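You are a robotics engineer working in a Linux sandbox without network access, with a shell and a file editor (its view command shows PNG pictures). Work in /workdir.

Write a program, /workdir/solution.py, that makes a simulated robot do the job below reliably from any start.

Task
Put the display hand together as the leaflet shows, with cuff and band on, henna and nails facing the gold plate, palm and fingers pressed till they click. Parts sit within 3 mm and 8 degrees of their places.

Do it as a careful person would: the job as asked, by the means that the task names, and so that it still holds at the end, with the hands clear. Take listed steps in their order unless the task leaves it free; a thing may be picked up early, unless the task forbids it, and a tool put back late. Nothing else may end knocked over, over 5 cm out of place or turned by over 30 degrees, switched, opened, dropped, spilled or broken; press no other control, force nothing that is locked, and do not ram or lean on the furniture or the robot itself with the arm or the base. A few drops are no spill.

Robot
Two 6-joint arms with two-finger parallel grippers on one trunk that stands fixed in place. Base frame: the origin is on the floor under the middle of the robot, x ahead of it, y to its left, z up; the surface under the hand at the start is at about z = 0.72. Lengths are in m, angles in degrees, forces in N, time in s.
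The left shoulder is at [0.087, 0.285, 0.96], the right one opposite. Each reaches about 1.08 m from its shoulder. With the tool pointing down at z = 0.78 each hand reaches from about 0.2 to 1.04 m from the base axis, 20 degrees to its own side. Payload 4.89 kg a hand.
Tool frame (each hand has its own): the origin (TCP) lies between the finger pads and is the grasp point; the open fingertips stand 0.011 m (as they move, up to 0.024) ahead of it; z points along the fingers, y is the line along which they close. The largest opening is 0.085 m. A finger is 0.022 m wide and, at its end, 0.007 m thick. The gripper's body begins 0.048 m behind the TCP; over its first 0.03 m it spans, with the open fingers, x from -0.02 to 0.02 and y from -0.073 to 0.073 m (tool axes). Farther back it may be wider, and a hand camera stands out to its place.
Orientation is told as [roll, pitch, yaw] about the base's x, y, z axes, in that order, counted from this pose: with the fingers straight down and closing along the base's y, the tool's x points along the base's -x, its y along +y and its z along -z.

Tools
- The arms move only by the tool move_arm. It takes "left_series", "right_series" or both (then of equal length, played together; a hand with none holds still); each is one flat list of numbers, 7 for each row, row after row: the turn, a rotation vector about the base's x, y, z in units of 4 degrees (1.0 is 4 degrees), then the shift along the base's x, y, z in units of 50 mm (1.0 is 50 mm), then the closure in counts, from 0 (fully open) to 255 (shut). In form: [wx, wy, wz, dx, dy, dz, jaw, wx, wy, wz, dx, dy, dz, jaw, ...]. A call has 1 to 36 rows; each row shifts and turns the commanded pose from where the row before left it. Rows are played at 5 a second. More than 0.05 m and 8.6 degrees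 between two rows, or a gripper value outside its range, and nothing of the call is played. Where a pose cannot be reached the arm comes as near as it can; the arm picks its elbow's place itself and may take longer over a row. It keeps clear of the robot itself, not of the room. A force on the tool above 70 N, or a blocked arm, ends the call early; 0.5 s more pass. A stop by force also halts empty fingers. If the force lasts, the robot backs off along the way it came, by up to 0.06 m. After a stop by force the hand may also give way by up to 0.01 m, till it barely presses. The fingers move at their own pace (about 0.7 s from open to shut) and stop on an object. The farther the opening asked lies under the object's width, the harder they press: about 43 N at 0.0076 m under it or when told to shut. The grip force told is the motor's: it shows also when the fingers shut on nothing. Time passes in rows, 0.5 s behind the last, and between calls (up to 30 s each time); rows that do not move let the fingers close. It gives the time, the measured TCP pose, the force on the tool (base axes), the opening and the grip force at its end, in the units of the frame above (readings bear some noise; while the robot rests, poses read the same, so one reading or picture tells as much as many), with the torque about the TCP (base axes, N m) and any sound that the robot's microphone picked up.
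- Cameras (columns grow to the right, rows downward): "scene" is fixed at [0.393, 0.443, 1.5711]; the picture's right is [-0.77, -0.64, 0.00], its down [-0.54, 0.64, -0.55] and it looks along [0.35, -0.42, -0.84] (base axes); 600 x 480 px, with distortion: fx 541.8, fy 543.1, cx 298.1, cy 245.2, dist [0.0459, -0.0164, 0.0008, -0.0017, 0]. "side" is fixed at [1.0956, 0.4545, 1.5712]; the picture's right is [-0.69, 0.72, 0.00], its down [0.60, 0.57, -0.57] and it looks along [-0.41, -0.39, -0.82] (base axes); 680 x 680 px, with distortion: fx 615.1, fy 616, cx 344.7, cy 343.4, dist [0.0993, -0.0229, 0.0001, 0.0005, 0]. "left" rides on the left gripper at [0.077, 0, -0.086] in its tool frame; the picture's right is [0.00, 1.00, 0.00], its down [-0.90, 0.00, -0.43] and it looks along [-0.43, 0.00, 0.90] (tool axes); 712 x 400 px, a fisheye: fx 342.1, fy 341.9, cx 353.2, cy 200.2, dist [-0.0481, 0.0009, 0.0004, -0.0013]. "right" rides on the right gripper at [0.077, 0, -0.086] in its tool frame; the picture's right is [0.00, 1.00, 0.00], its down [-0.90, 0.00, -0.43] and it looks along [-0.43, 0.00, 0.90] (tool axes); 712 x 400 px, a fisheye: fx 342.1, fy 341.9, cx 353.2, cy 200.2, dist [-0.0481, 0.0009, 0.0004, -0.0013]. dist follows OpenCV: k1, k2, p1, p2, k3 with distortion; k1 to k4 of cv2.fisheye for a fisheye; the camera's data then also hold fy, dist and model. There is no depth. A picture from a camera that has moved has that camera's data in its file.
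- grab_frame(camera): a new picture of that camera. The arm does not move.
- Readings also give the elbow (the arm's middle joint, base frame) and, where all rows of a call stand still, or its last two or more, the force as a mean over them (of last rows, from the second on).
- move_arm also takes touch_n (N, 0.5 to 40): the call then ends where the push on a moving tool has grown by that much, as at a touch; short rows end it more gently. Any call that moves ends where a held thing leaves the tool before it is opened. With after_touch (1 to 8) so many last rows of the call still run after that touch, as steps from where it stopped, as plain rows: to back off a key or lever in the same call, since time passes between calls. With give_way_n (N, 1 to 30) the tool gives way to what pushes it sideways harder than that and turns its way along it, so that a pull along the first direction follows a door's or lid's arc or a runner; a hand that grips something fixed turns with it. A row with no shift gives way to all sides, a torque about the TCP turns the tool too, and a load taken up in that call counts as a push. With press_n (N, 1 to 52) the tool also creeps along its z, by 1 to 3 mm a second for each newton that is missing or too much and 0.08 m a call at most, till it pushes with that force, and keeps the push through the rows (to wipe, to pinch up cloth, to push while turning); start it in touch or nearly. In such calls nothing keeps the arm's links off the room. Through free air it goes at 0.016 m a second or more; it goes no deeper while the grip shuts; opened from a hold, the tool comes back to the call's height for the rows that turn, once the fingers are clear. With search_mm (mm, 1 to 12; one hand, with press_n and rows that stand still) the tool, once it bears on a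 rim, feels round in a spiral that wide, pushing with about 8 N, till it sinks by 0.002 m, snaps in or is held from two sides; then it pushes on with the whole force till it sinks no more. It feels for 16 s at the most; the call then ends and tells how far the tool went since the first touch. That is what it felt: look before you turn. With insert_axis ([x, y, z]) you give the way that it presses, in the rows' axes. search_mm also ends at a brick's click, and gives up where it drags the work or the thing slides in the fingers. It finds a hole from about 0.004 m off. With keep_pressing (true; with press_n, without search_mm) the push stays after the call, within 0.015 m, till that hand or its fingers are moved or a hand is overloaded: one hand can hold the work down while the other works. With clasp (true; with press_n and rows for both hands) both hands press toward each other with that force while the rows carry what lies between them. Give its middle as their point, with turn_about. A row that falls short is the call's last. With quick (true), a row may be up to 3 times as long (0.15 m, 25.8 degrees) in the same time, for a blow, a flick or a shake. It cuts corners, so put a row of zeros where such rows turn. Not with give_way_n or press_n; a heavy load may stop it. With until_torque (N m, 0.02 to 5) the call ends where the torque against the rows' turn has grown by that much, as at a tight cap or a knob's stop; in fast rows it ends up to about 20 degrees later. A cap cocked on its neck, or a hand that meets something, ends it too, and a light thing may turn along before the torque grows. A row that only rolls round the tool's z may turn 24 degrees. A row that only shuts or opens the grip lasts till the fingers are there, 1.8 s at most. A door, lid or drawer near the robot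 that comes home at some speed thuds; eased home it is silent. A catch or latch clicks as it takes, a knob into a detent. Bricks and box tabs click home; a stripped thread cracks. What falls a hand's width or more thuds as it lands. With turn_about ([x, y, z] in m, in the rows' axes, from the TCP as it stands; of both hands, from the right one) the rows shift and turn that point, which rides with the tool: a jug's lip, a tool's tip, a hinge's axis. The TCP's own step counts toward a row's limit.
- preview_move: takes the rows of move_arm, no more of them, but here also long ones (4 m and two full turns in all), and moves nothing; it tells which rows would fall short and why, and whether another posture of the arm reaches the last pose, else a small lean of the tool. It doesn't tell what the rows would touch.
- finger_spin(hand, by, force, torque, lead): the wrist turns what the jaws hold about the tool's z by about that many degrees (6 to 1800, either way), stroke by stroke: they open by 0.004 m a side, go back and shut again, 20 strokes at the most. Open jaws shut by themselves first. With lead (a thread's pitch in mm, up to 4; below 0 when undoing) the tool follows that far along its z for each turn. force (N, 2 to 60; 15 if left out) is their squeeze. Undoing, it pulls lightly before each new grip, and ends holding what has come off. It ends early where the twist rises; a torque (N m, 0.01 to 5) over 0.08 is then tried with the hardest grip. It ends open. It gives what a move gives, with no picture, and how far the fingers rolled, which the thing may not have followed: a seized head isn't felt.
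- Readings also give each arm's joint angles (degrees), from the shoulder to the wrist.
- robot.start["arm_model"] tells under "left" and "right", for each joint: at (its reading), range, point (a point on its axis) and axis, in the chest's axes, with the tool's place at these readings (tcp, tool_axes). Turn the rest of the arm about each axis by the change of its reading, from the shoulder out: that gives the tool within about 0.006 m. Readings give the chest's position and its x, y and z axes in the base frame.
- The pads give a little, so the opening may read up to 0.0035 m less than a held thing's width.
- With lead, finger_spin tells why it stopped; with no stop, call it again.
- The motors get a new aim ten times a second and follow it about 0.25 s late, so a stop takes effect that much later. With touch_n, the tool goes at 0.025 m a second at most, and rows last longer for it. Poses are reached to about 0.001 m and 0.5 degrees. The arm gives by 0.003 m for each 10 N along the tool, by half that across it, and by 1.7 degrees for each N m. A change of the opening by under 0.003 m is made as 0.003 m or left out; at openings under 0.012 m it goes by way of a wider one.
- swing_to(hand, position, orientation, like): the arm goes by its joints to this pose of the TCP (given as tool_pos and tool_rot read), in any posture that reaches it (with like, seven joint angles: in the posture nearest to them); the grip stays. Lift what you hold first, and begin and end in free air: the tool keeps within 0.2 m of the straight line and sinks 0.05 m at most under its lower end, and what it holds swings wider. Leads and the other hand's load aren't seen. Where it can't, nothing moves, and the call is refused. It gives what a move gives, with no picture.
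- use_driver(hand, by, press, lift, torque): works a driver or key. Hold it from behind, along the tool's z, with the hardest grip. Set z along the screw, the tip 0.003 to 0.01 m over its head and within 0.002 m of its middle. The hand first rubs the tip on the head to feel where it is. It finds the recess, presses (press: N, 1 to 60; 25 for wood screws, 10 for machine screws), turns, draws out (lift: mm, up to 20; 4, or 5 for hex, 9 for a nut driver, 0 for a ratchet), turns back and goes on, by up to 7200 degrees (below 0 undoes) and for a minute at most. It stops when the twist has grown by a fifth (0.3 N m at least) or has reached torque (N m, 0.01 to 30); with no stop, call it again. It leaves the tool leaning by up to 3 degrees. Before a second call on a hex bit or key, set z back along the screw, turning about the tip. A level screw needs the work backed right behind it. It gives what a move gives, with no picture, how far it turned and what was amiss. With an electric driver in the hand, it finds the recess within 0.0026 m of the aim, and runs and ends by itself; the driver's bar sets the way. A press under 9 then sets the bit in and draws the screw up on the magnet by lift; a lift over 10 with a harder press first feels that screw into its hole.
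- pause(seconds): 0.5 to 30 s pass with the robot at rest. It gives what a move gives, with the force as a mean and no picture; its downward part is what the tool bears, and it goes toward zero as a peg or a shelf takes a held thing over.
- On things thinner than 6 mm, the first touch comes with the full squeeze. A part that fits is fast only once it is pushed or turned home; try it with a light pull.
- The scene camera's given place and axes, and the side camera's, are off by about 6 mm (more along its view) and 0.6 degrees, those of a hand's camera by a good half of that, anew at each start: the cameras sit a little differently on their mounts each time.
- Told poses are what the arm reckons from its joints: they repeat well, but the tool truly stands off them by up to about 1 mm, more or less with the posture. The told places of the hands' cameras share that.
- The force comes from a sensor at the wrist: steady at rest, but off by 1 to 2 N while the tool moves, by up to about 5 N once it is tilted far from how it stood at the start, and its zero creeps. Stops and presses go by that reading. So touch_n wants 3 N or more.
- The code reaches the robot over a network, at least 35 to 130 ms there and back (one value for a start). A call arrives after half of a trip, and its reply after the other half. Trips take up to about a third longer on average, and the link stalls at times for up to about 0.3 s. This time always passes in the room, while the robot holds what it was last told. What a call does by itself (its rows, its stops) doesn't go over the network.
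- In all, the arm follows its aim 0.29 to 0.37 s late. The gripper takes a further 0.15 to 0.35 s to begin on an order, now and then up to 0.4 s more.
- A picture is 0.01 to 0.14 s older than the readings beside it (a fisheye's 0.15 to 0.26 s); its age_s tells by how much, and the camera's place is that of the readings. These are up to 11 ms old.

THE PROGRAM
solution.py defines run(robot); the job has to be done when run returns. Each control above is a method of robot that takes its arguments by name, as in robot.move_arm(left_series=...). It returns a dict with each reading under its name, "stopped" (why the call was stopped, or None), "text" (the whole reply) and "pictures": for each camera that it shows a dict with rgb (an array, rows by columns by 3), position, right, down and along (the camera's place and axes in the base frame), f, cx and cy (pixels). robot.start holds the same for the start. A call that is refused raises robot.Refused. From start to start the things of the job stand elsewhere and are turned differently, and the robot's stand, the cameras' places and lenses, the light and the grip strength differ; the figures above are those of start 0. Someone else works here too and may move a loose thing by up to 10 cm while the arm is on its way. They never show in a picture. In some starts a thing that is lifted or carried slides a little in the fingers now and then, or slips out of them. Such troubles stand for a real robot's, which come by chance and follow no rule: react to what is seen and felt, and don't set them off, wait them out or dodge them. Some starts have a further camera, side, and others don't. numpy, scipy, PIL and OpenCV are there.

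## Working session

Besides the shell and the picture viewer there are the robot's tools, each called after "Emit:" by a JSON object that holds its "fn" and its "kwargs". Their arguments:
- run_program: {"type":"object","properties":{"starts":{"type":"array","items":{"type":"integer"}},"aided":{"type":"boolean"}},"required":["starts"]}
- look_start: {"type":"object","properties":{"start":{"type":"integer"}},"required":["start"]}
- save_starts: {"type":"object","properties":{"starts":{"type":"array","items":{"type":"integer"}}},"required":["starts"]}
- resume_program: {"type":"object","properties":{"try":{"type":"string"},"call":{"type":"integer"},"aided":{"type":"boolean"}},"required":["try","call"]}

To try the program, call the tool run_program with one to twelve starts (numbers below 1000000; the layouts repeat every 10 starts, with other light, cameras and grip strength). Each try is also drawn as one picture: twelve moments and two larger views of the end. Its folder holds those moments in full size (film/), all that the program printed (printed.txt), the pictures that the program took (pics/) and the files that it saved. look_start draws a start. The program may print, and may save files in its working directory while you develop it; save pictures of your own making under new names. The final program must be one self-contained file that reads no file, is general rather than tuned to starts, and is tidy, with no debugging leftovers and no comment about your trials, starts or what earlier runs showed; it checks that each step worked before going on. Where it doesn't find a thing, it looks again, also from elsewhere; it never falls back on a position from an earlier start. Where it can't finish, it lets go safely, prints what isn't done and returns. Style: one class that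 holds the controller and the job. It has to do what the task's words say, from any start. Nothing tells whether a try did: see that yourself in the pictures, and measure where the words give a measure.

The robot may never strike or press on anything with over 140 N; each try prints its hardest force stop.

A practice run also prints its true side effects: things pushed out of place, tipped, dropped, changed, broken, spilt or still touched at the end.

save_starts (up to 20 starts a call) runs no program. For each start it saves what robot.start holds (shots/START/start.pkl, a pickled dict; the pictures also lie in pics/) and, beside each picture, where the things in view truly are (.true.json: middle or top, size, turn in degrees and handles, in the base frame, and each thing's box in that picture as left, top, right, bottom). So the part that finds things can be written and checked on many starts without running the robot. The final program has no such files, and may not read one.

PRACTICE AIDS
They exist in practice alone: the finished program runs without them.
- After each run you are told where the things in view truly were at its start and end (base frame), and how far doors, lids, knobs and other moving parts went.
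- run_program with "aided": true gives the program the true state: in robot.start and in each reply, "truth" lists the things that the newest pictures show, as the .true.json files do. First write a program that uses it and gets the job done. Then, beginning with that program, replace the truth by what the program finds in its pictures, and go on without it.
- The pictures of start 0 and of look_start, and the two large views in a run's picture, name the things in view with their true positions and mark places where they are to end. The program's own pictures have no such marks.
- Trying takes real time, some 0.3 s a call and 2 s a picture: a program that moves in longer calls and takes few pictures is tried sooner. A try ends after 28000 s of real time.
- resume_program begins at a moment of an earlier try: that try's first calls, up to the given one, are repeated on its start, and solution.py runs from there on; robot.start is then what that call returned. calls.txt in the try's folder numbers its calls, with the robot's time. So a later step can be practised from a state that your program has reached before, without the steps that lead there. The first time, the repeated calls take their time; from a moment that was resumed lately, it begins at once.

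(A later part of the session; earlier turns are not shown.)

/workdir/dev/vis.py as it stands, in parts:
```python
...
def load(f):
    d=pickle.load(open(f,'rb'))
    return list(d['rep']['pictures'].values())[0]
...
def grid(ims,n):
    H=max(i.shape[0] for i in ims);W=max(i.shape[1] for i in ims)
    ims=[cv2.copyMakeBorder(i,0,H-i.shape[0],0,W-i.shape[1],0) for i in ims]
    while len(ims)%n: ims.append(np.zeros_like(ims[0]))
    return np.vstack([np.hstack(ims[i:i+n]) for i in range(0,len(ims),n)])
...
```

```bash
cd /workdir; ls; ls dev runs w; cat dev/base0.py dev/kin.py dev/base1.py dev/vis.py
```

```text
dev
pics
runs
shots
solution.py
start0
w
dev:
base0.py
base1.py
e1.py
e2.py
e3.py
e4.py
e5.py
e6.py
e7.py
e8.py
kin.py
vis.py

runs:
002_start0
003_start0
004_start0
005_start0
006_start0
007_start0
008_start0
009_start0
010_start0
011_start0
012_start0
012_start1
012_start3

w:
a.png
c1.png
c2.png
c3.png
leaf.png
scene_a.png
scene_b.png
import numpy as np, pickle, time
from scipy.spatial.transform import Rotation as Rot
R0=np.diag([-1.,1.,-1.])
CAM_P=np.array([0.077,0,-0.086])
CAM_R=np.array([[0,1,0],[-0.9036,0,-0.4284],[-0.4284,0,0.9036]]).T
def unit(v):
    v=np.asarray(v,float); return v/np.linalg.norm(v)
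class B:
    def __init__(s,robot):
        s.r=robot; s.last=robot.start; s.jaw={'left':0,'right':0}; s.n=0
    def pose(s,h,rep=None):
        rep=rep or s.last
        return np.array(rep[h+'_tool_pos']), Rot.from_euler('xyz',rep[h+'_tool_rot'],degrees=True).as_matrix()@R0
    def rows(s,h,p,R=None,jaw=None,step=0.04,turn=8):
        p0,Ra=s.pose(h)
        if R is None: R=Ra
        if jaw is not None: s.jaw[h]=jaw
        w=np.degrees(Rot.from_matrix(R@Ra.T).as_rotvec()); d=np.asarray(p)-p0
        n=max(1,int(np.ceil(max(np.linalg.norm(w)/turn,np.linalg.norm(d)/step))))
        return [[*(w/n/4),*(d/n/0.05),s.jaw[h]]]*n
    def play(s,h,rows,**k):
        for i in range(0,len(rows),36):
            s.last=s.r.move_arm(**{h+'_series':[float(x) for r in rows[i:i+36] for x in r]},**k)
            if s.last['stopped']:
                print('STOP',s.last['stopped'][:200]); break
        return s.last
    def move(s,h,p,R=None,jaw=None,step=0.04,turn=8,**k):
        r=s.play(h,s.rows(h,p,R,jaw,step,turn),**k)
        q,Q=s.pose(h)
        print('move',h,np.round(p,4),'err',np.round((q-p)*1000,1),'F',r[h+'_ft_force'],'w',r[h+'_gripper_width'],'q',r[h+'_joint angles'],'t',r['time'],list(r.get('pictures',{})))
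        return r
    def campose(s,target,along,dist,right):
        a=unit(along); r=unit(np.asarray(right,float)-a*np.dot(right,a)); d=np.cross(a,r)
        R=np.stack([r,d,a],1)@CAM_R.T
        return np.asarray(target)-a*dist-R@CAM_P,R
    def shot(s,h,name):
        s.last=s.r.pause(seconds=0.5)
        rep=s.r.grab_frame(camera=h)
        pickle.dump(dict(rep=rep,last=s.last),open(f'{name}.pkl','wb'))
        return rep
def fk(h,q):
    q1,q2,_,q4,q5,q6,q7=np.radians(q)
    f=np.array([np.cos(q1),-np.sin(q1),0]); l=np.array([np.sin(q1),np.cos(q1),0]); z=np.array([0,0,1.])
    b=np.array([0.06,0.42,0.96])
    e=b+0.425*(np.sin(q2)*f+np.cos(q2)*z)-0.007*l
    w1=e+0.392*(np.sin(q2+q4)*f+np.cos(q2+q4)*z)
    w2=w1-0.127*l; ph=q2+q4-q5
    a=np.cos(ph)*f-np.sin(ph)*z; n=np.cos(ph)*z+np.sin(ph)*f
    w3=w2+0.1*a; tz=-n*np.sin(q6)-l*np.cos(q6)
    tx=-a*np.cos(q7)+np.cross(tz,a)*np.sin(q7)
    R=np.stack([tx,np.cross(tz,tx),tz],1); pts=np.array([b,e,w1,w2,w3,w3+0.242*tz])
    if h=='right':
        M=np.diag([1.,-1,1]); R=M@R@M; pts=pts@M
    return pts,R
def ik(h,p,R,flip=1):
    if h=='right':
        M=np.diag([1.,-1,1]); R=M@R@M; p=M@p
    tz=R[:,2]; w3=p-0.242*tz-[0.06,0.42,0.96]
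    r=np.hypot(*w3[:2])
    if r<0.15: return None
    psi=np.arctan2(w3[1],w3[0])+np.arcsin(0.134/r)
    f=np.array([np.cos(psi),np.sin(psi),0]); l=np.array([-np.sin(psi),np.cos(psi),0]); z=np.array([0,0,1.])
    q6=flip*np.arccos(np.clip(-tz@l,-1,1))
    ph=np.arctan2(-flip*tz@f,-flip*tz[2]); a=np.cos(ph)*f-np.sin(ph)*z
    q7=np.arctan2(R[:,0]@np.cross(tz,a),-R[:,0]@a)
    w=w3-0.1*a; u,v=w@f,w[2]
    c=(u*u+v*v-0.425**2-0.392**2)/(2*0.425*0.392)
    if abs(c)>1: return None
    q4=np.arccos(c); q2=np.arctan2(u,v)-np.arctan2(0.392*np.sin(q4),0.425+0.392*c)
    q5=(q2+q4-ph+np.radians(76))%(2*np.pi)-np.radians(76)
    return np.degrees([-psi,q2,0,q4,q5,q6,q7])
def Rz(a): return Rot.from_euler('z',a,degrees=True).as_matrix()
def rotv(v,a): return Rot.from_rotvec(unit(v)*np.radians(a)).as_matrix()
def tool(z,x):
    z=unit(z); x=unit(np.asarray(x,float)-z*np.dot(x,z)); return np.stack([x,np.cross(z,x),z],1)
MIR=np.diag([1.,-1,1])
def wrist_R(h,p,ph,q6,q7):
    if h=='right': return MIR@wrist_R('left',MIR@p,ph,q6,q7)@MIR
    ph,q6,q7=np.radians([ph,q6,q7]); d=p[:2]-[0.06,0.42]
    psi=np.arctan2(d[1],d[0])+np.arcsin(np.clip((0.134+0.242*np.cos(q6))/np.hypot(*d),-1,1))
    f=np.array([np.cos(psi),np.sin(psi),0]); l=np.array([-np.sin(psi),np.cos(psi),0]); z=np.array([0,0,1.])
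    a=np.cos(ph)*f-np.sin(ph)*z; n=np.cos(ph)*z+np.sin(ph)*f
    tz=-n*np.sin(q6)-l*np.cos(q6); tx=-a*np.cos(q7)+np.cross(tz,a)*np.sin(q7)
    return np.stack([tx,np.cross(tz,tx),tz],1)
class C(B):
    def go(s,h,p,R=None,jaw=None):
        p=np.asarray(p,float); p0,Ra=s.pose(h)
        if R is None: R=Ra
        if jaw is not None: s.jaw[h]=jaw
        qa=np.array(s.last[h+'_joint angles']); qb=ik(h,p,R)
        assert qb is not None and abs(qb[6])<175,(h,p,qb)
        wa,wb=[np.array([q[1]+q[3]-q[4],q[5],q[6]]) for q in (qa,qb)]
        n=int(max(np.linalg.norm(p-p0)/0.04,(np.abs(wb-wa).sum()+abs(qa[0]-qb[0]))/8))+1
        rows=[]; Rp=Ra
        for i in range(1,n+1):
            Rn=wrist_R(h,p0+(p-p0)*i/n,*(wa+(wb-wa)*i/n)) if i<n else R
            rows.append([*(np.degrees(Rot.from_matrix(Rn@Rp.T).as_rotvec())/4),*((p-p0)/n/0.05),s.jaw[h]]); Rp=Rn
        r=s.play(h,rows+[[0]*6+[s.jaw[h]]]*2); s.say(h,'go',p); return r
    def say(s,h,tag,p=None):
        r=s.last; q,_=s.pose(h)
        extra={k:v for k,v in r.items() if not k.startswith(('left','right','chest','text','time','truth','pict','arm_model','stopped')) and v}
        print(tag,h,q,'' if p is None else np.round((q-p)*1000,1),r[h+'_tool_rot'],'F',r[h+'_ft_force'],'w',r[h+'_gripper_width'],r[h+'_gripper_force'],'t',r['time'],extra)
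    def move(s,h,p,R=None,jaw=None,step=0.02,turn=8,tag='mv',**k):
        rows=s.rows(h,p,R,jaw,step,turn)
        r=s.play(h,rows+([] if k else [[0]*6+[s.jaw[h]]]*2),**k); s.say(h,tag,p); return r
    def rel(s,h,d,**k): return s.move(h,s.pose(h)[0]+d,**k)
    def grip(s,h,jaw):
        s.jaw[h]=jaw; s.play(h,[[0]*6+[jaw]]*3); s.say(h,'grip%d'%jaw)
    def truth(s,*cams):
        if not hasattr(s,'T'):
            s.T={}; s.addtruth(s.r.start.get('truth',[]))
        for c in cams: s.addtruth(s.r.grab_frame(camera=c)['truth'])
        return s.T
    def addtruth(s,tr):
        for t in tr:
            s.T[t['name'].split()[1] if t['name'].startswith('wooden') else t['name'].split()[-1]]=(np.array(t['centre']),t.get('yaw'),t.get('tilt'))
import numpy as np, cv2, pickle, json
def project(cam,P):
    P=np.asarray(P,float)
    d=P-np.asarray(cam['position'])
    x=d@np.asarray(cam['right']);y=d@np.asarray(cam['down']);z=d@np.asarray(cam['along'])
    k=cam['dist']
    if cam['model']=='fisheye':
        r=np.hypot(x,y)+1e-12; th=np.arctan2(r,z); t2=th*th
        s=th*(1+t2*(k[0]+t2*(k[1]+t2*(k[2]+t2*k[3]))))/r
        u,v=x*s,y*s
    else:
        a,b=x/z,y/z; r2=a*a+b*b; g=1+r2*(k[0]+r2*(k[1]+r2*k[4]))
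        u=a*g+2*k[2]*a*b+k[3]*(r2+2*a*a); v=b*g+k[2]*(r2+2*b*b)+2*k[3]*a*b
    return np.stack([cam['f']*u+cam['cx'],cam['fy']*v+cam['cy']],-1)
def plane(cam,o,ex,ey,w,h,res):
    U,V=np.meshgrid((np.arange(int(w/res))+.5)*res-w/2,(np.arange(int(h/res))+.5)*res-h/2)
    P=np.asarray(o)+U[...,None]*np.asarray(ex)+V[...,None]*np.asarray(ey)
    uv=project(cam,P).astype(np.float32)
    return cv2.remap(np.ascontiguousarray(cam['rgb'][...,::-1]),uv[...,0],uv[...,1],cv2.INTER_CUBIC)
def load(f):
    d=pickle.load(open(f,'rb'))
    return list(d['rep']['pictures'].values())[0]
def loadpic(f):
    c=json.load(open(f.replace('.png','.json'))); c['rgb']=np.ascontiguousarray(cv2.imread(f)[...,::-1])
    for k in ('position','right','down','along','dist'): c[k]=np.array(c[k])
    return c
def grid(ims,n):
    H=max(i.shape[0] for i in ims);W=max(i.shape[1] for i in ims)
    ims=[cv2.copyMakeBorder(i,0,H-i.shape[0],0,W-i.shape[1],0) for i in ims]
    while len(ims)%n: ims.append(np.zeros_like(ims[0]))
    return np.vstack([np.hstack(ims[i:i+n]) for i in range(0,len(ims),n)])
def rays(cam,uv):
    """unit rays in camera axes"""
    uv=np.asarray(uv,float); x=(uv[...,0]-cam['cx'])/cam['f']; y=(uv[...,1]-cam['cy'])/cam['fy']
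    rd=np.hypot(x,y)+1e-12; th=rd.copy(); k=cam['dist']
    for _ in range(12):
        t2=th*th; th=rd/(1+t2*(k[0]+t2*(k[1]+t2*(k[2]+t2*k[3]))))
    return np.stack([np.sin(th)*x/rd,np.sin(th)*y/rd,np.cos(th)],-1)
from scipy.spatial.transform import Rotation as Rot
def fixcam(c,x):
    c=dict(c); x=np.asarray(x,float)
    A=Rot.from_matrix(np.stack([c['right'],c['down'],c['along']],1)).as_matrix()
    c['position']=c['position']+A@x[:3]*1e-3; A=A@Rot.from_rotvec(np.radians(x[3:6])).as_matrix()
    c['right'],c['down'],c['along']=A.T
    return c
def gridlines(im,res,step=0.01):
    H,W=im.shape[:2]; o=im.copy()
    for k in range(-20,21):
        x=int(round(W/2-.5+k*step/res)); y=int(round(H/2-.5+k*step/res))
        col=(0,255,255) if k==0 else (255,255,255)
        cv2.line(o,(x,0),(x,H),col,1); cv2.line(o,(0,y),(W,y),col,1)
    return cv2.addWeighted(im,0.75,o,0.25,0)
```

```bash
cd /workdir; ls runs/012_start0; grep -n STOP runs/012_start*/printed.txt | cut -c1-400; ls /tmp/*.py; cat dev/e12.py 2>/dev/null | head -120
```

```text
calls.txt
film
film.png
g0.pkl
g1.pkl
g2.pkl
left_band_0.pkl
left_band_6.pkl
left_cal_0.pkl
left_cal_2.pkl
left_cal_5.pkl
left_cal_6.pkl
left_cal_7.pkl
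left_cal_8.pkl
left_cuff_0.pkl
left_cuff_2.pkl
left_cuff_4.pkl
left_cuff_6.pkl
left_index_0.pkl
left_index_1.pkl
left_index_2.pkl
left_index_3.pkl
left_index_4.pkl
left_index_5.pkl
left_index_6.pkl
left_little_0.pkl
left_little_2.pkl
left_little_4.pkl
left_little_6.pkl
left_middle_0.pkl
left_middle_2.pkl
left_middle_3.pkl
left_middle_4.pkl
left_middle_5.pkl
left_middle_6.pkl
left_palm_0.pkl
left_palm_2.pkl
left_palm_4.pkl
left_palm_6.pkl
left_ring_0.pkl
left_ring_2.pkl
left_ring_4.pkl
left_ring_6.pkl
left_stand_0.pkl
left_stand_2.pkl
left_stand_4.pkl
left_stand_5.pkl
left_stand_6.pkl
left_thumb_0.pkl
left_thumb_1.pkl
left_thumb_2.pkl
left_thumb_3.pkl
left_thumb_4.pkl
left_thumb_5.pkl
left_thumb_6.pkl
pics
printed.txt
right_cal_0.pkl
right_cal_1.pkl
right_cal_4.pkl
right_cal_5.pkl
right_cal_6.pkl
right_cal_7.pkl
solution.py
tips_left_0_21.pkl
tips_left_0_8.pkl
tips_left_100_12.pkl
tips_left_180_15.pkl
tips_left_255_18.pkl
tips_right_0_23.pkl
tips_right_0_36.pkl
tips_right_100_26.pkl
tips_right_180_30.pkl
tips_right_255_32.pkl
runs/012_start0/printed.txt:123:STOP stopped in row 4 (left hand): the arm was blocked (forearm on something outside); the commanded pose is now the measured one
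runs/012_start0/printed.txt:162:STOP stopped in row 11 (left hand): the arm was blocked; the commanded pose is now the measured one
runs/012_start0/printed.txt:164:STOP stopped in row 3 (left hand): the arm was blocked (hand on something outside); the commanded pose is now the measured one
runs/012_start1/printed.txt:84:STOP stopped in row 3 (left hand): the force on the tool passed its limit at 72 N (the readings are from after the stop); the commanded pose is now the measured one
runs/012_start3/printed.txt:108:STOP stopped in row 4 (left hand): the arm was blocked (forearm on something outside); the commanded pose is now the measured one
/tmp/ba.py
/tmp/t.py
/tmp/v.py
```

```bash
cd /workdir; tail -45 solution.py; sed -n '119,126p;158,167p' runs/012_start0/printed.txt | cut -c1-250;  sed -n '80,86p' runs/012_start1/printed.txt | cut -c1-250; sed -n '104,110p' runs/012_start3/printed.txt | cut -c1-250
```

```text
    def move(s,h,p,R=None,jaw=None,step=0.02,turn=8,tag='mv',**k):
        rows=s.rows(h,p,R,jaw,step,turn)
        r=s.play(h,rows+([] if k else [[0]*6+[s.jaw[h]]]*2),**k); s.say(h,tag,p); return r
    def rel(s,h,d,**k): return s.move(h,s.pose(h)[0]+d,**k)
    def grip(s,h,jaw):
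        s.jaw[h]=jaw; s.play(h,[[0]*6+[jaw]]*3); s.say(h,'grip%d'%jaw)
    def truth(s,*cams):
        if not hasattr(s,'T'):
            s.T={}; s.addtruth(s.r.start.get('truth',[]))
        for c in cams: s.addtruth(s.r.grab_frame(camera=c)['truth'])
        return s.T
    def addtruth(s,tr):
        for t in tr:
            s.T[t['name'].split()[1] if t['name'].startswith('wooden') else t['name'].split()[-1]]=(np.array(t['centre']),t.get('yaw'),t.get('tilt'))
def run(robot):
    b=C(robot); T=b.truth()
    b.go('right',[0.42,-0.2,1.07])
    b.go('left',[0.7,0.33,0.86],R0); b.go('right',[0.35,0.1,0.9],Rz(60)@R0)
    for h in ('left','right'):
        for j in (0,100,180,255,0):
            b.grip(h,j); b.shot(h,f'tips_{h}_{j}_{b.last["time"]:.0f}')
    def visit(h,name,c,views,zmin,zsafe):
        for k,(az,el,d0) in enumerate(views):
            a=np.radians(az); e=np.radians(el)
            al=np.array([np.cos(a)*np.cos(e),np.sin(a)*np.cos(e),-np.sin(e)])
            for dist in np.arange(d0,0.5,0.01):
                p,R=b.campose(c,al,dist,[np.sin(a),-np.cos(a),0])
                if p[2]>zmin: break
            q=ik(h,p,R); up=np.array([p[0],p[1],max(p[2],zsafe)]); q1=ik(h,up,R)
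            if q is None or q1 is None or abs(q[6])>172 or q[3]<10: continue
            p0,Ra=b.pose(h)
            if p0[2]<zsafe-0.002: b.go(h,[p0[0],p0[1],zsafe])
            b.go(h,up,R); b.go(h,p,R); b.shot(h,f'{h}_{name}_{k}')
    b.go('left',[0.6,0.5,1.0],R0)
    visit('right','cal',np.array([0.5,0.0,0.73]),[(0,45,.3),(-30,60,.25),(-90,50,.3),(-120,65,.25),(-100,85,.25),(0,90,.25),(60,70,.25),(150,75,.25),(190,55,.25)],0.9,0.95)
    b.go('right',[0.4,-0.1,1.05],R0); b.go('right',[0.35,-0.4,1.1],R0)
    visit('left','cal',np.array([0.65,-0.1,0.75]),[(0,45,.3),(-40,40,.3),(-90,40,.3),(-140,45,.3),(-180,60,.25),(-100,80,.25),(0,85,.25),(60,80,.25),(-60,55,.2)],0.88,0.9)
    for name in ['stand','cuff','band','palm','ring','little','thumb','middle','index']:
        c=T[name][0]
        visit('left',name,c,[(0,65,.13),(-20,45,.13),(-90,50,.13),(-170,65,.13),(-90,90,.13),(90,70,.13),(0,90,.13)],0.83 if name in('stand','middle','ring') else 0.785,0.86)
    p0,Ra=b.pose('left'); b.go('left',[p0[0],p0[1],0.9])
    p,R=b.campose([0.38,0.15,0.95],[-1,0,-0.25],0.27,[0,1,0]); b.go('left',[0.62,0.3,0.95],R); b.go('left',p,R)
    b.go('right',[0.38,0.15,0.9],R0); b.shot('left','g0')
    b.grip('right',210); b.shot('left','g1')
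    b.go('right',[0.38,0.15,0.9],Rz(90)@R0); b.shot('left','g2')
go left [ 0.4941 -0.0717  0.8598] [ 0.3  0.3 -0.2] [0.0, 50.1, 179.7] F [1.5, -1.7, 1.0] w 0.0851 0.1 t 429.8 {}
go left [ 0.4943 -0.072   0.7938] [ 0.5  0.  -0.2] [0.1, 50.5, -179.7] F [0.8, -2.2, 1.3] w 0.0851 0.0 t 431.3 {}
go left [ 0.4942 -0.0721  0.8602] [-0.1 -0.1  0.2] [0.1, 50.5, -179.7] F [0.2, -1.2, 1.0] w 0.0851 0.0 t 433.9 {}
go left [ 0.4623 -0.0378  0.8596] [-0.3 -0.2 -0.4] [-0.3, 70.3, 159.8] F [0.2, -2.3, 0.9] w 0.0851 0.1 t 437.0 {}
STOP stopped in row 4 (left hand): the arm was blocked (forearm on something outside); the commanded pose is now the measured one
go left [ 0.4622 -0.0381  0.7947] [-0.4 -0.5  4.6] [0.1, 68.8, 160.1] F [-0.4, -2.2, -1.3] w 0.0851 0.0 t 438.5 {'hardest press of base, trunk or arm so far': '78 N', 'stops so far': 1}
go left [ 0.4621 -0.0379  0.8599] [-0.4 -0.3 -0.1] [0.3, 69.1, 160.3] F [0.2, -1.8, 0.2] w 0.0851 0.0 t 441.2 {'hardest press of base, trunk or arm so far': '78 N', 'stops so far': 1}
go left [0.5551 0.014  0.8599] [-1.9 -2.9 -0.1] [-0.1, 65.5, 89.6] F [-1.4, -1.7, 0.5] w 0.0851 0.0 t 454.6 {'hardest press of base, trunk or arm so far': '78 N', 'stops so far': 1}
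go left [0.5789 0.096  0.8601] [-0.1  0.   0.1] [0.0, 25.8, -179.8] F [-0.5, -1.3, 0.6] w 0.0851 0.0 t 561.1 {'hardest press of base, trunk or arm so far': '78 N', 'stops so far': 1}
go left [0.4217 0.1952 0.8596] [-0.1  0.2 -0.4] [-0.2, 50.2, 179.7] F [0.4, -1.6, 1.3] w 0.0851 0.1 t 563.1 {'hardest press of base, trunk or arm so far': '78 N', 'stops so far': 1}
go left [0.4221 0.1946 0.7858] [ 0.3 -0.4 -0.2] [-0.2, 50.2, 179.7] F [0.3, -1.1, 0.8] w 0.0851 0.0 t 564.6 {'hardest press of base, trunk or arm so far': '78 N', 'stops so far': 1}
go left [0.4218 0.1947 0.8601] [-0.3  0.1  0.1] [-0.1, 50.4, 179.7] F [0.6, -1.8, 0.2] w 0.0851 0.2 t 567.3 {'hardest press of base, trunk or arm so far': '78 N', 'stops so far': 1}
STOP stopped in row 11 (left hand): the arm was blocked; the commanded pose is now the measured one
go left [0.4046 0.2123 0.8615] [ 20.6 -19.5   1.5] [-165.3, 67.1, -166.6] F [-0.4, -1.8, -3.3] w 0.0851 0.1 t 577.9 {'hardest press of base, trunk or arm so far': '78 N', 'stops so far': 2}
STOP stopped in row 3 (left hand): the arm was blocked (hand on something outside); the commanded pose is now the measured one
go left [0.407  0.2105 0.8653] [ 23.  -21.3  76.1] [-172.4, 66.8, -173.7] F [-0.7, -0.2, -2.2] w 0.0851 0.1 t 579.0 {'hardest press of base, trunk or arm so far': '78 N', 'stops so far': 3}
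go left [0.4844 0.2905 0.8598] [-0.6  0.2 -0.2] [0.0, 65.6, 90.0] F [-1.5, -2.1, 1.0] w 0.0851 0.1 t 586.0 {'hardest press of base, trunk or arm so far': '78 N', 'stops so far': 3}
go left [0.4849 0.2905 0.7907] [-0.1  0.2  0. ] [0.2, 65.2, 90.0] F [-1.7, -2.1, 1.1] w 0.0851 0.1 t 587.5 {'hardest press of base, trunk or arm so far': '78 N', 'stops so far': 3}
go left [ 0.754  -0.0595  0.8607] [-0.   0.5  0.7] [-0.2, 50.3, 180.0] F [0.8, 0.6, 0.4] w 0.0851 0.1 t 299.6 {}
go left [ 0.7545 -0.061   0.7875] [ 0.5 -1.  -0.5] [-0.2, 50.3, 179.5] F [0.6, 0.2, 0.9] w 0.0851 0.1 t 301.1 {}
go left [ 0.7546 -0.0606  0.8602] [0.1 0.3 0.2] [-0.2, 50.3, 179.5] F [0.2, 0.5, 0.1] w 0.0851 0.0 t 303.8 {}
go left [0.8114 0.0227 0.86  ] [-1.6  0.2  0. ] [0.1, 65.5, 89.9] F [0.8, -1.0, -0.4] w 0.0851 0.1 t 316.2 {}
STOP stopped in row 3 (left hand): the force on the tool passed its limit at 72 N (the readings are from after the stop); the commanded pose is now the measured one
go left [0.813  0.0216 0.8179] [ 0.  -0.9 31.5] [-0.1, 65.4, 90.2] F [1.0, -1.1, -0.4] w 0.0851 0.1 t 317.4 {'stops so far': '1, the hardest at 72 N'}
go left [0.8132 0.022  0.8602] [0.1 0.3 0.2] [-0.1, 65.5, 90.2] F [0.7, -1.2, -1.0] w 0.0851 0.0 t 320.1 {'stops so far': '1, the hardest at 72 N'}
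go left [ 0.486  -0.1153  0.8602] [ 0.2 -0.3  0.2] [0.0, 50.4, -179.8] F [-0.1, 0.3, -0.4] w 0.0853 0.0 t 361.5 {}
go left [ 0.4866 -0.1151  0.792 ] [ 0.8 -0.1 -0. ] [0.0, 50.4, -179.9] F [-1.1, 0.5, 0.1] w 0.0853 0.0 t 363.0 {}
go left [ 0.4862 -0.1151  0.8598] [-0.4  0.  -0.2] [0.0, 50.4, -179.8] F [-1.0, 1.2, -0.9] w 0.0853 0.0 t 365.6 {}
go left [ 0.4542 -0.0811  0.8595] [-0.4 -0.5 -0.5] [-0.5, 70.5, 159.5] F [-0.5, -0.9, 0.0] w 0.0853 0.1 t 368.7 {}
STOP stopped in row 4 (left hand): the arm was blocked (forearm on something outside); the commanded pose is now the measured one
go left [ 0.4553 -0.0806  0.7934] [0.7 0.  5.3] [0.0, 68.4, 159.9] F [-0.8, -0.3, 0.1] w 0.0853 0.0 t 370.2 {'hardest press of base, trunk or arm so far': '93 N', 'stops so far': 1}
go left [ 0.4545 -0.0805  0.859 ] [ 0.1  0.2 -1. ] [-0.1, 69.0, 159.8] F [-1.0, -0.5, -1.0] w 0.0853 0.0 t 372.8 {'hardest press of base, trunk or arm so far': '93 N', 'stops so far': 1}
```

View /workdir/start0/pics/000_side.png

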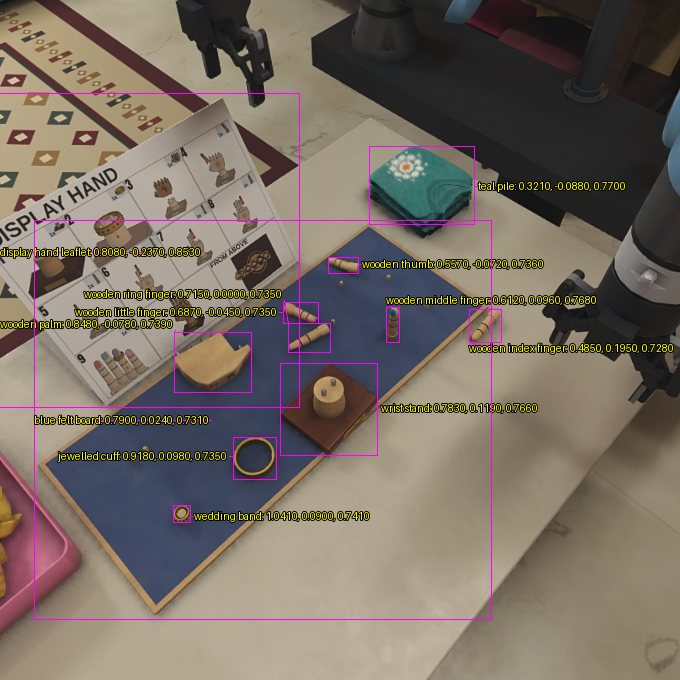

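View /workdir/start0/pics/000_scene.png

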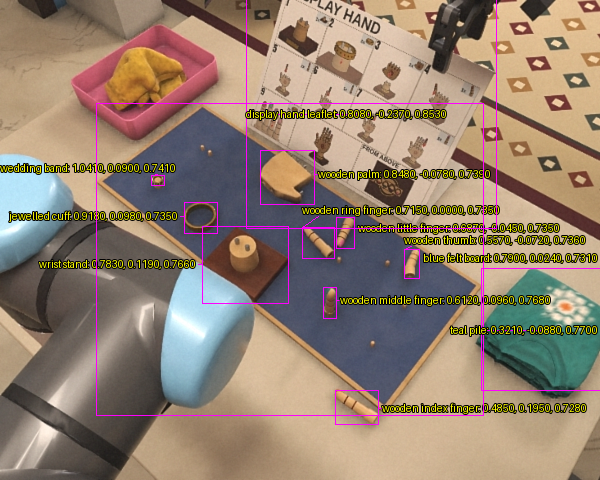

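```bash
cd /workdir; cat > /tmp/v.py <<'E'
import sys,glob; sys.path.insert(0,'dev')
from vis import *
fs=sorted(glob.glob('runs/012_start0/tips_left*'))[1:]+['runs/012_start0/g0.pkl','runs/012_start0/g2.pkl']
print(fs)
cv2.imwrite('w/a.png',grid([load(f)['rgb'][...,::-1] for f in fs],2))
E
python /tmp/v.py; cat /tmp/ba.py; cat shots/0/pics/*side*.true.json | head -60
```

```text
['runs/012_start0/tips_left_0_8.pkl', 'runs/012_start0/tips_left_100_12.pkl', 'runs/012_start0/tips_left_180_15.pkl', 'runs/012_start0/tips_left_255_18.pkl', 'runs/012_start0/g0.pkl', 'runs/012_start0/g2.pkl']
import sys; sys.path.insert(0,'/workdir/dev')
from vis import *
exec(open('/workdir/dev/base0.py').read())
import glob
from scipy.optimize import least_squares
np.set_printoptions(precision=3,suppress=True,linewidth=200)
V=[]
for f in glob.glob('/workdir/runs/003_start0/*.pkl'):
    d=pickle.load(open(f,'rb')); c=load(f); p,R=B.pose(None,'left',d['last'])
    V.append((d['last']['time'],f.split('/')[-1],c,p,R,d['rep']['truth']))
V.sort(key=lambda v:v[0])
T0={t['name']:t['centre'] for t in json.load(open('/workdir/shots/0/pics/000_scene.true.json'))['things']}
W=[]
for t,n,c,p,R,tr in V:
    mv=max([np.abs(np.array(x['centre'])-T0[x['name']]).max() for x in tr if x['name'] in T0]+[0])
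    if mv>0.0005: break
    W.append((n,c,p,R))
print(len(W))
L=np.array([[*(R.T@(c['position']-p)*1000),*np.degrees(Rot.from_matrix(CAM_R.T@R.T@np.stack([c['right'],c['down'],c['along']],1)).as_rotvec())] for n,c,p,R in W]); print(L.mean(0),L.std(0))
sift=cv2.SIFT_create(contrastThreshold=0.015)
F=[]
for n,c,p,R in W:
    g=cv2.cvtColor(c['rgb'],cv2.COLOR_RGB2GRAY); m=np.full(g.shape,255,np.uint8); m[245:,40:260]=0; m[245:,455:680]=0
    k,d=sift.detectAndCompute(g,m); F.append((np.array([x.pt for x in k])-0.25,d))
def campose(c,x):
    A=Rot.from_matrix(np.stack([c['right'],c['down'],c['along']],1)).as_matrix()
    return c['position']+A@x[:3]*1e-3,A@Rot.from_rotvec(np.radians(x[3:6])).as_matrix()
def epi(i,j,a,b,x,xi=None,xj=None):
    ci,cj=dict(W[i][1]),dict(W[j][1])
    if len(x)>6:
        for c in (ci,cj): c['f']+=x[6]; c['fy']+=x[6]; c['cx']+=x[7]; c['cy']+=x[8]; c['dist']=c['dist']+np.array([x[9]*.01,0,0,0])
    pi,Ri=campose(ci,x[:6]+(0 if xi is None else xi)); pj,Rj=campose(cj,x[:6]+(0 if xj is None else xj))
    u=rays(ci,a)@Ri.T; v=rays(cj,b)@Rj.T; t=unit(pj-pi)
    n1=np.cross(t,u); n2=np.cross(t,v)
    return 342*(n1*v).sum(1)/np.sqrt((n1**2).sum(1)+(n2**2).sum(1))
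M=[]; bf=cv2.BFMatcher()
for i in range(len(W)):
    for j in range(i):
        m=[a for a,b in bf.knnMatch(F[i][1],F[j][1],k=2) if a.distance<0.7*b.distance]
        if len(m)<8: continue
        a=F[i][0][[x.queryIdx for x in m]]; b=F[j][0][[x.trainIdx for x in m]]
        ok=np.abs(epi(i,j,a,b,np.zeros(6)))<10
        if ok.sum()>=8: M.append((i,j,a[ok][:60],b[ok][:60]))
print(len(M),sum(len(m[2]) for m in M))
for n in (6,10):
    fun=lambda x:np.concatenate([epi(*m,x) for m in M])
    r=least_squares(fun,np.zeros(n),loss='cauchy',f_scale=0.5); print(r.x,np.median(np.abs(fun(np.zeros(n)))),np.median(np.abs(r.fun)),np.sqrt(np.diag(np.linalg.inv(r.jac.T@r.jac)))*0.3)
pickle.dump(W,open('/tmp/W.pkl','wb'))
{"time_s": 0.0, "things": [{"name": "wrist stand", "centre": [0.783, 0.119, 0.766], "size": [0.12, 0.1, 0.078], "yaw": -176.0, "tilt": 0, "foot_top_z": [0.727, 0.805], "box": [280, 363, 377, 455]}, {"name": "jewelled cuff", "centre": [0.918, 0.098, 0.735], "size": [0.061, 0.061, 0.016], "yaw": -157.0, "tilt": 0, "foot_top_z": [0.727, 0.743], "box": [233, 437, 276, 479]}, {"name": "wedding band", "centre": [1.041, 0.09, 0.741], "size": [0.022, 0.022, 0.008], "yaw": 179.0, "tilt": 0, "foot_top_z": [0.737, 0.745], "box": [173, 505, 190, 522]}, {"name": "wooden palm", "centre": [0.848, -0.078, 0.739], "size": [0.111, 0.024, 0.09], "yaw": -10.0, "tilt": 90, "foot_top_z": [0.727, 0.751], "box": [174, 332, 251, 392]}, {"name": "wooden thumb", "centre": [0.557, -0.072, 0.736], "size": [0.029, 0.019, 0.058], "yaw": 34.0, "tilt": 89, "foot_top_z": [0.722, 0.749], "box": [328, 257, 358, 273]}, {"name": "wooden index finger", "centre": [0.485, 0.195, 0.728], "size": [0.019, 0.019, 0.073], "yaw": 99.0, "tilt": 92, "foot_top_z": [0.714, 0.742], "box": [469, 309, 501, 342]}, {"name":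 "wooden middle finger", "centre": [0.612, 0.096, 0.768], "size": [0.019, 0.019, 0.082], "yaw": 99.0, "tilt": 0, "foot_top_z": [0.727, 0.809], "box": [386, 307, 399, 342]}, {"name": "wooden ring finger", "centre": [0.715, 0.0, 0.735], "size": [0.019, 0.019, 0.076], "yaw": 73.0, "tilt": 92, "foot_top_z": [0.721, 0.749], "box": [288, 323, 330, 352]}, {"name": "wooden little finger", "centre": [0.687, -0.045, 0.735], "size": [0.019, 0.019, 0.061], "yaw": 22.0, "tilt": 93, "foot_top_z": [0.721, 0.749], "box": [283, 302, 318, 323]}, {"name": "display hand leaflet", "centre": [0.808, -0.237, 0.853], "size": [0.42, 0.193, 0.265], "yaw": -179.0, "tilt": 0, "foot_top_z": [0.72, 0.985], "box": [-6, 93, 299, 407]}, {"name": "blue felt board", "centre": [0.79, 0.024, 0.731], "size": [0.7, 0.29, 0.022], "yaw": 179.0, "tilt": 0, "foot_top_z": [0.72, 0.742], "box": [34, 220, 491, 619]}, {"name": "teal pile", "centre": [0.321, -0.088, 0.77], "size": [0.163, 0.178, 0.02], "yaw": 0.0, "tilt": 0, "foot_top_z": [0.76, 0.78], "box": [369, 146, 474, 224]}]}
```

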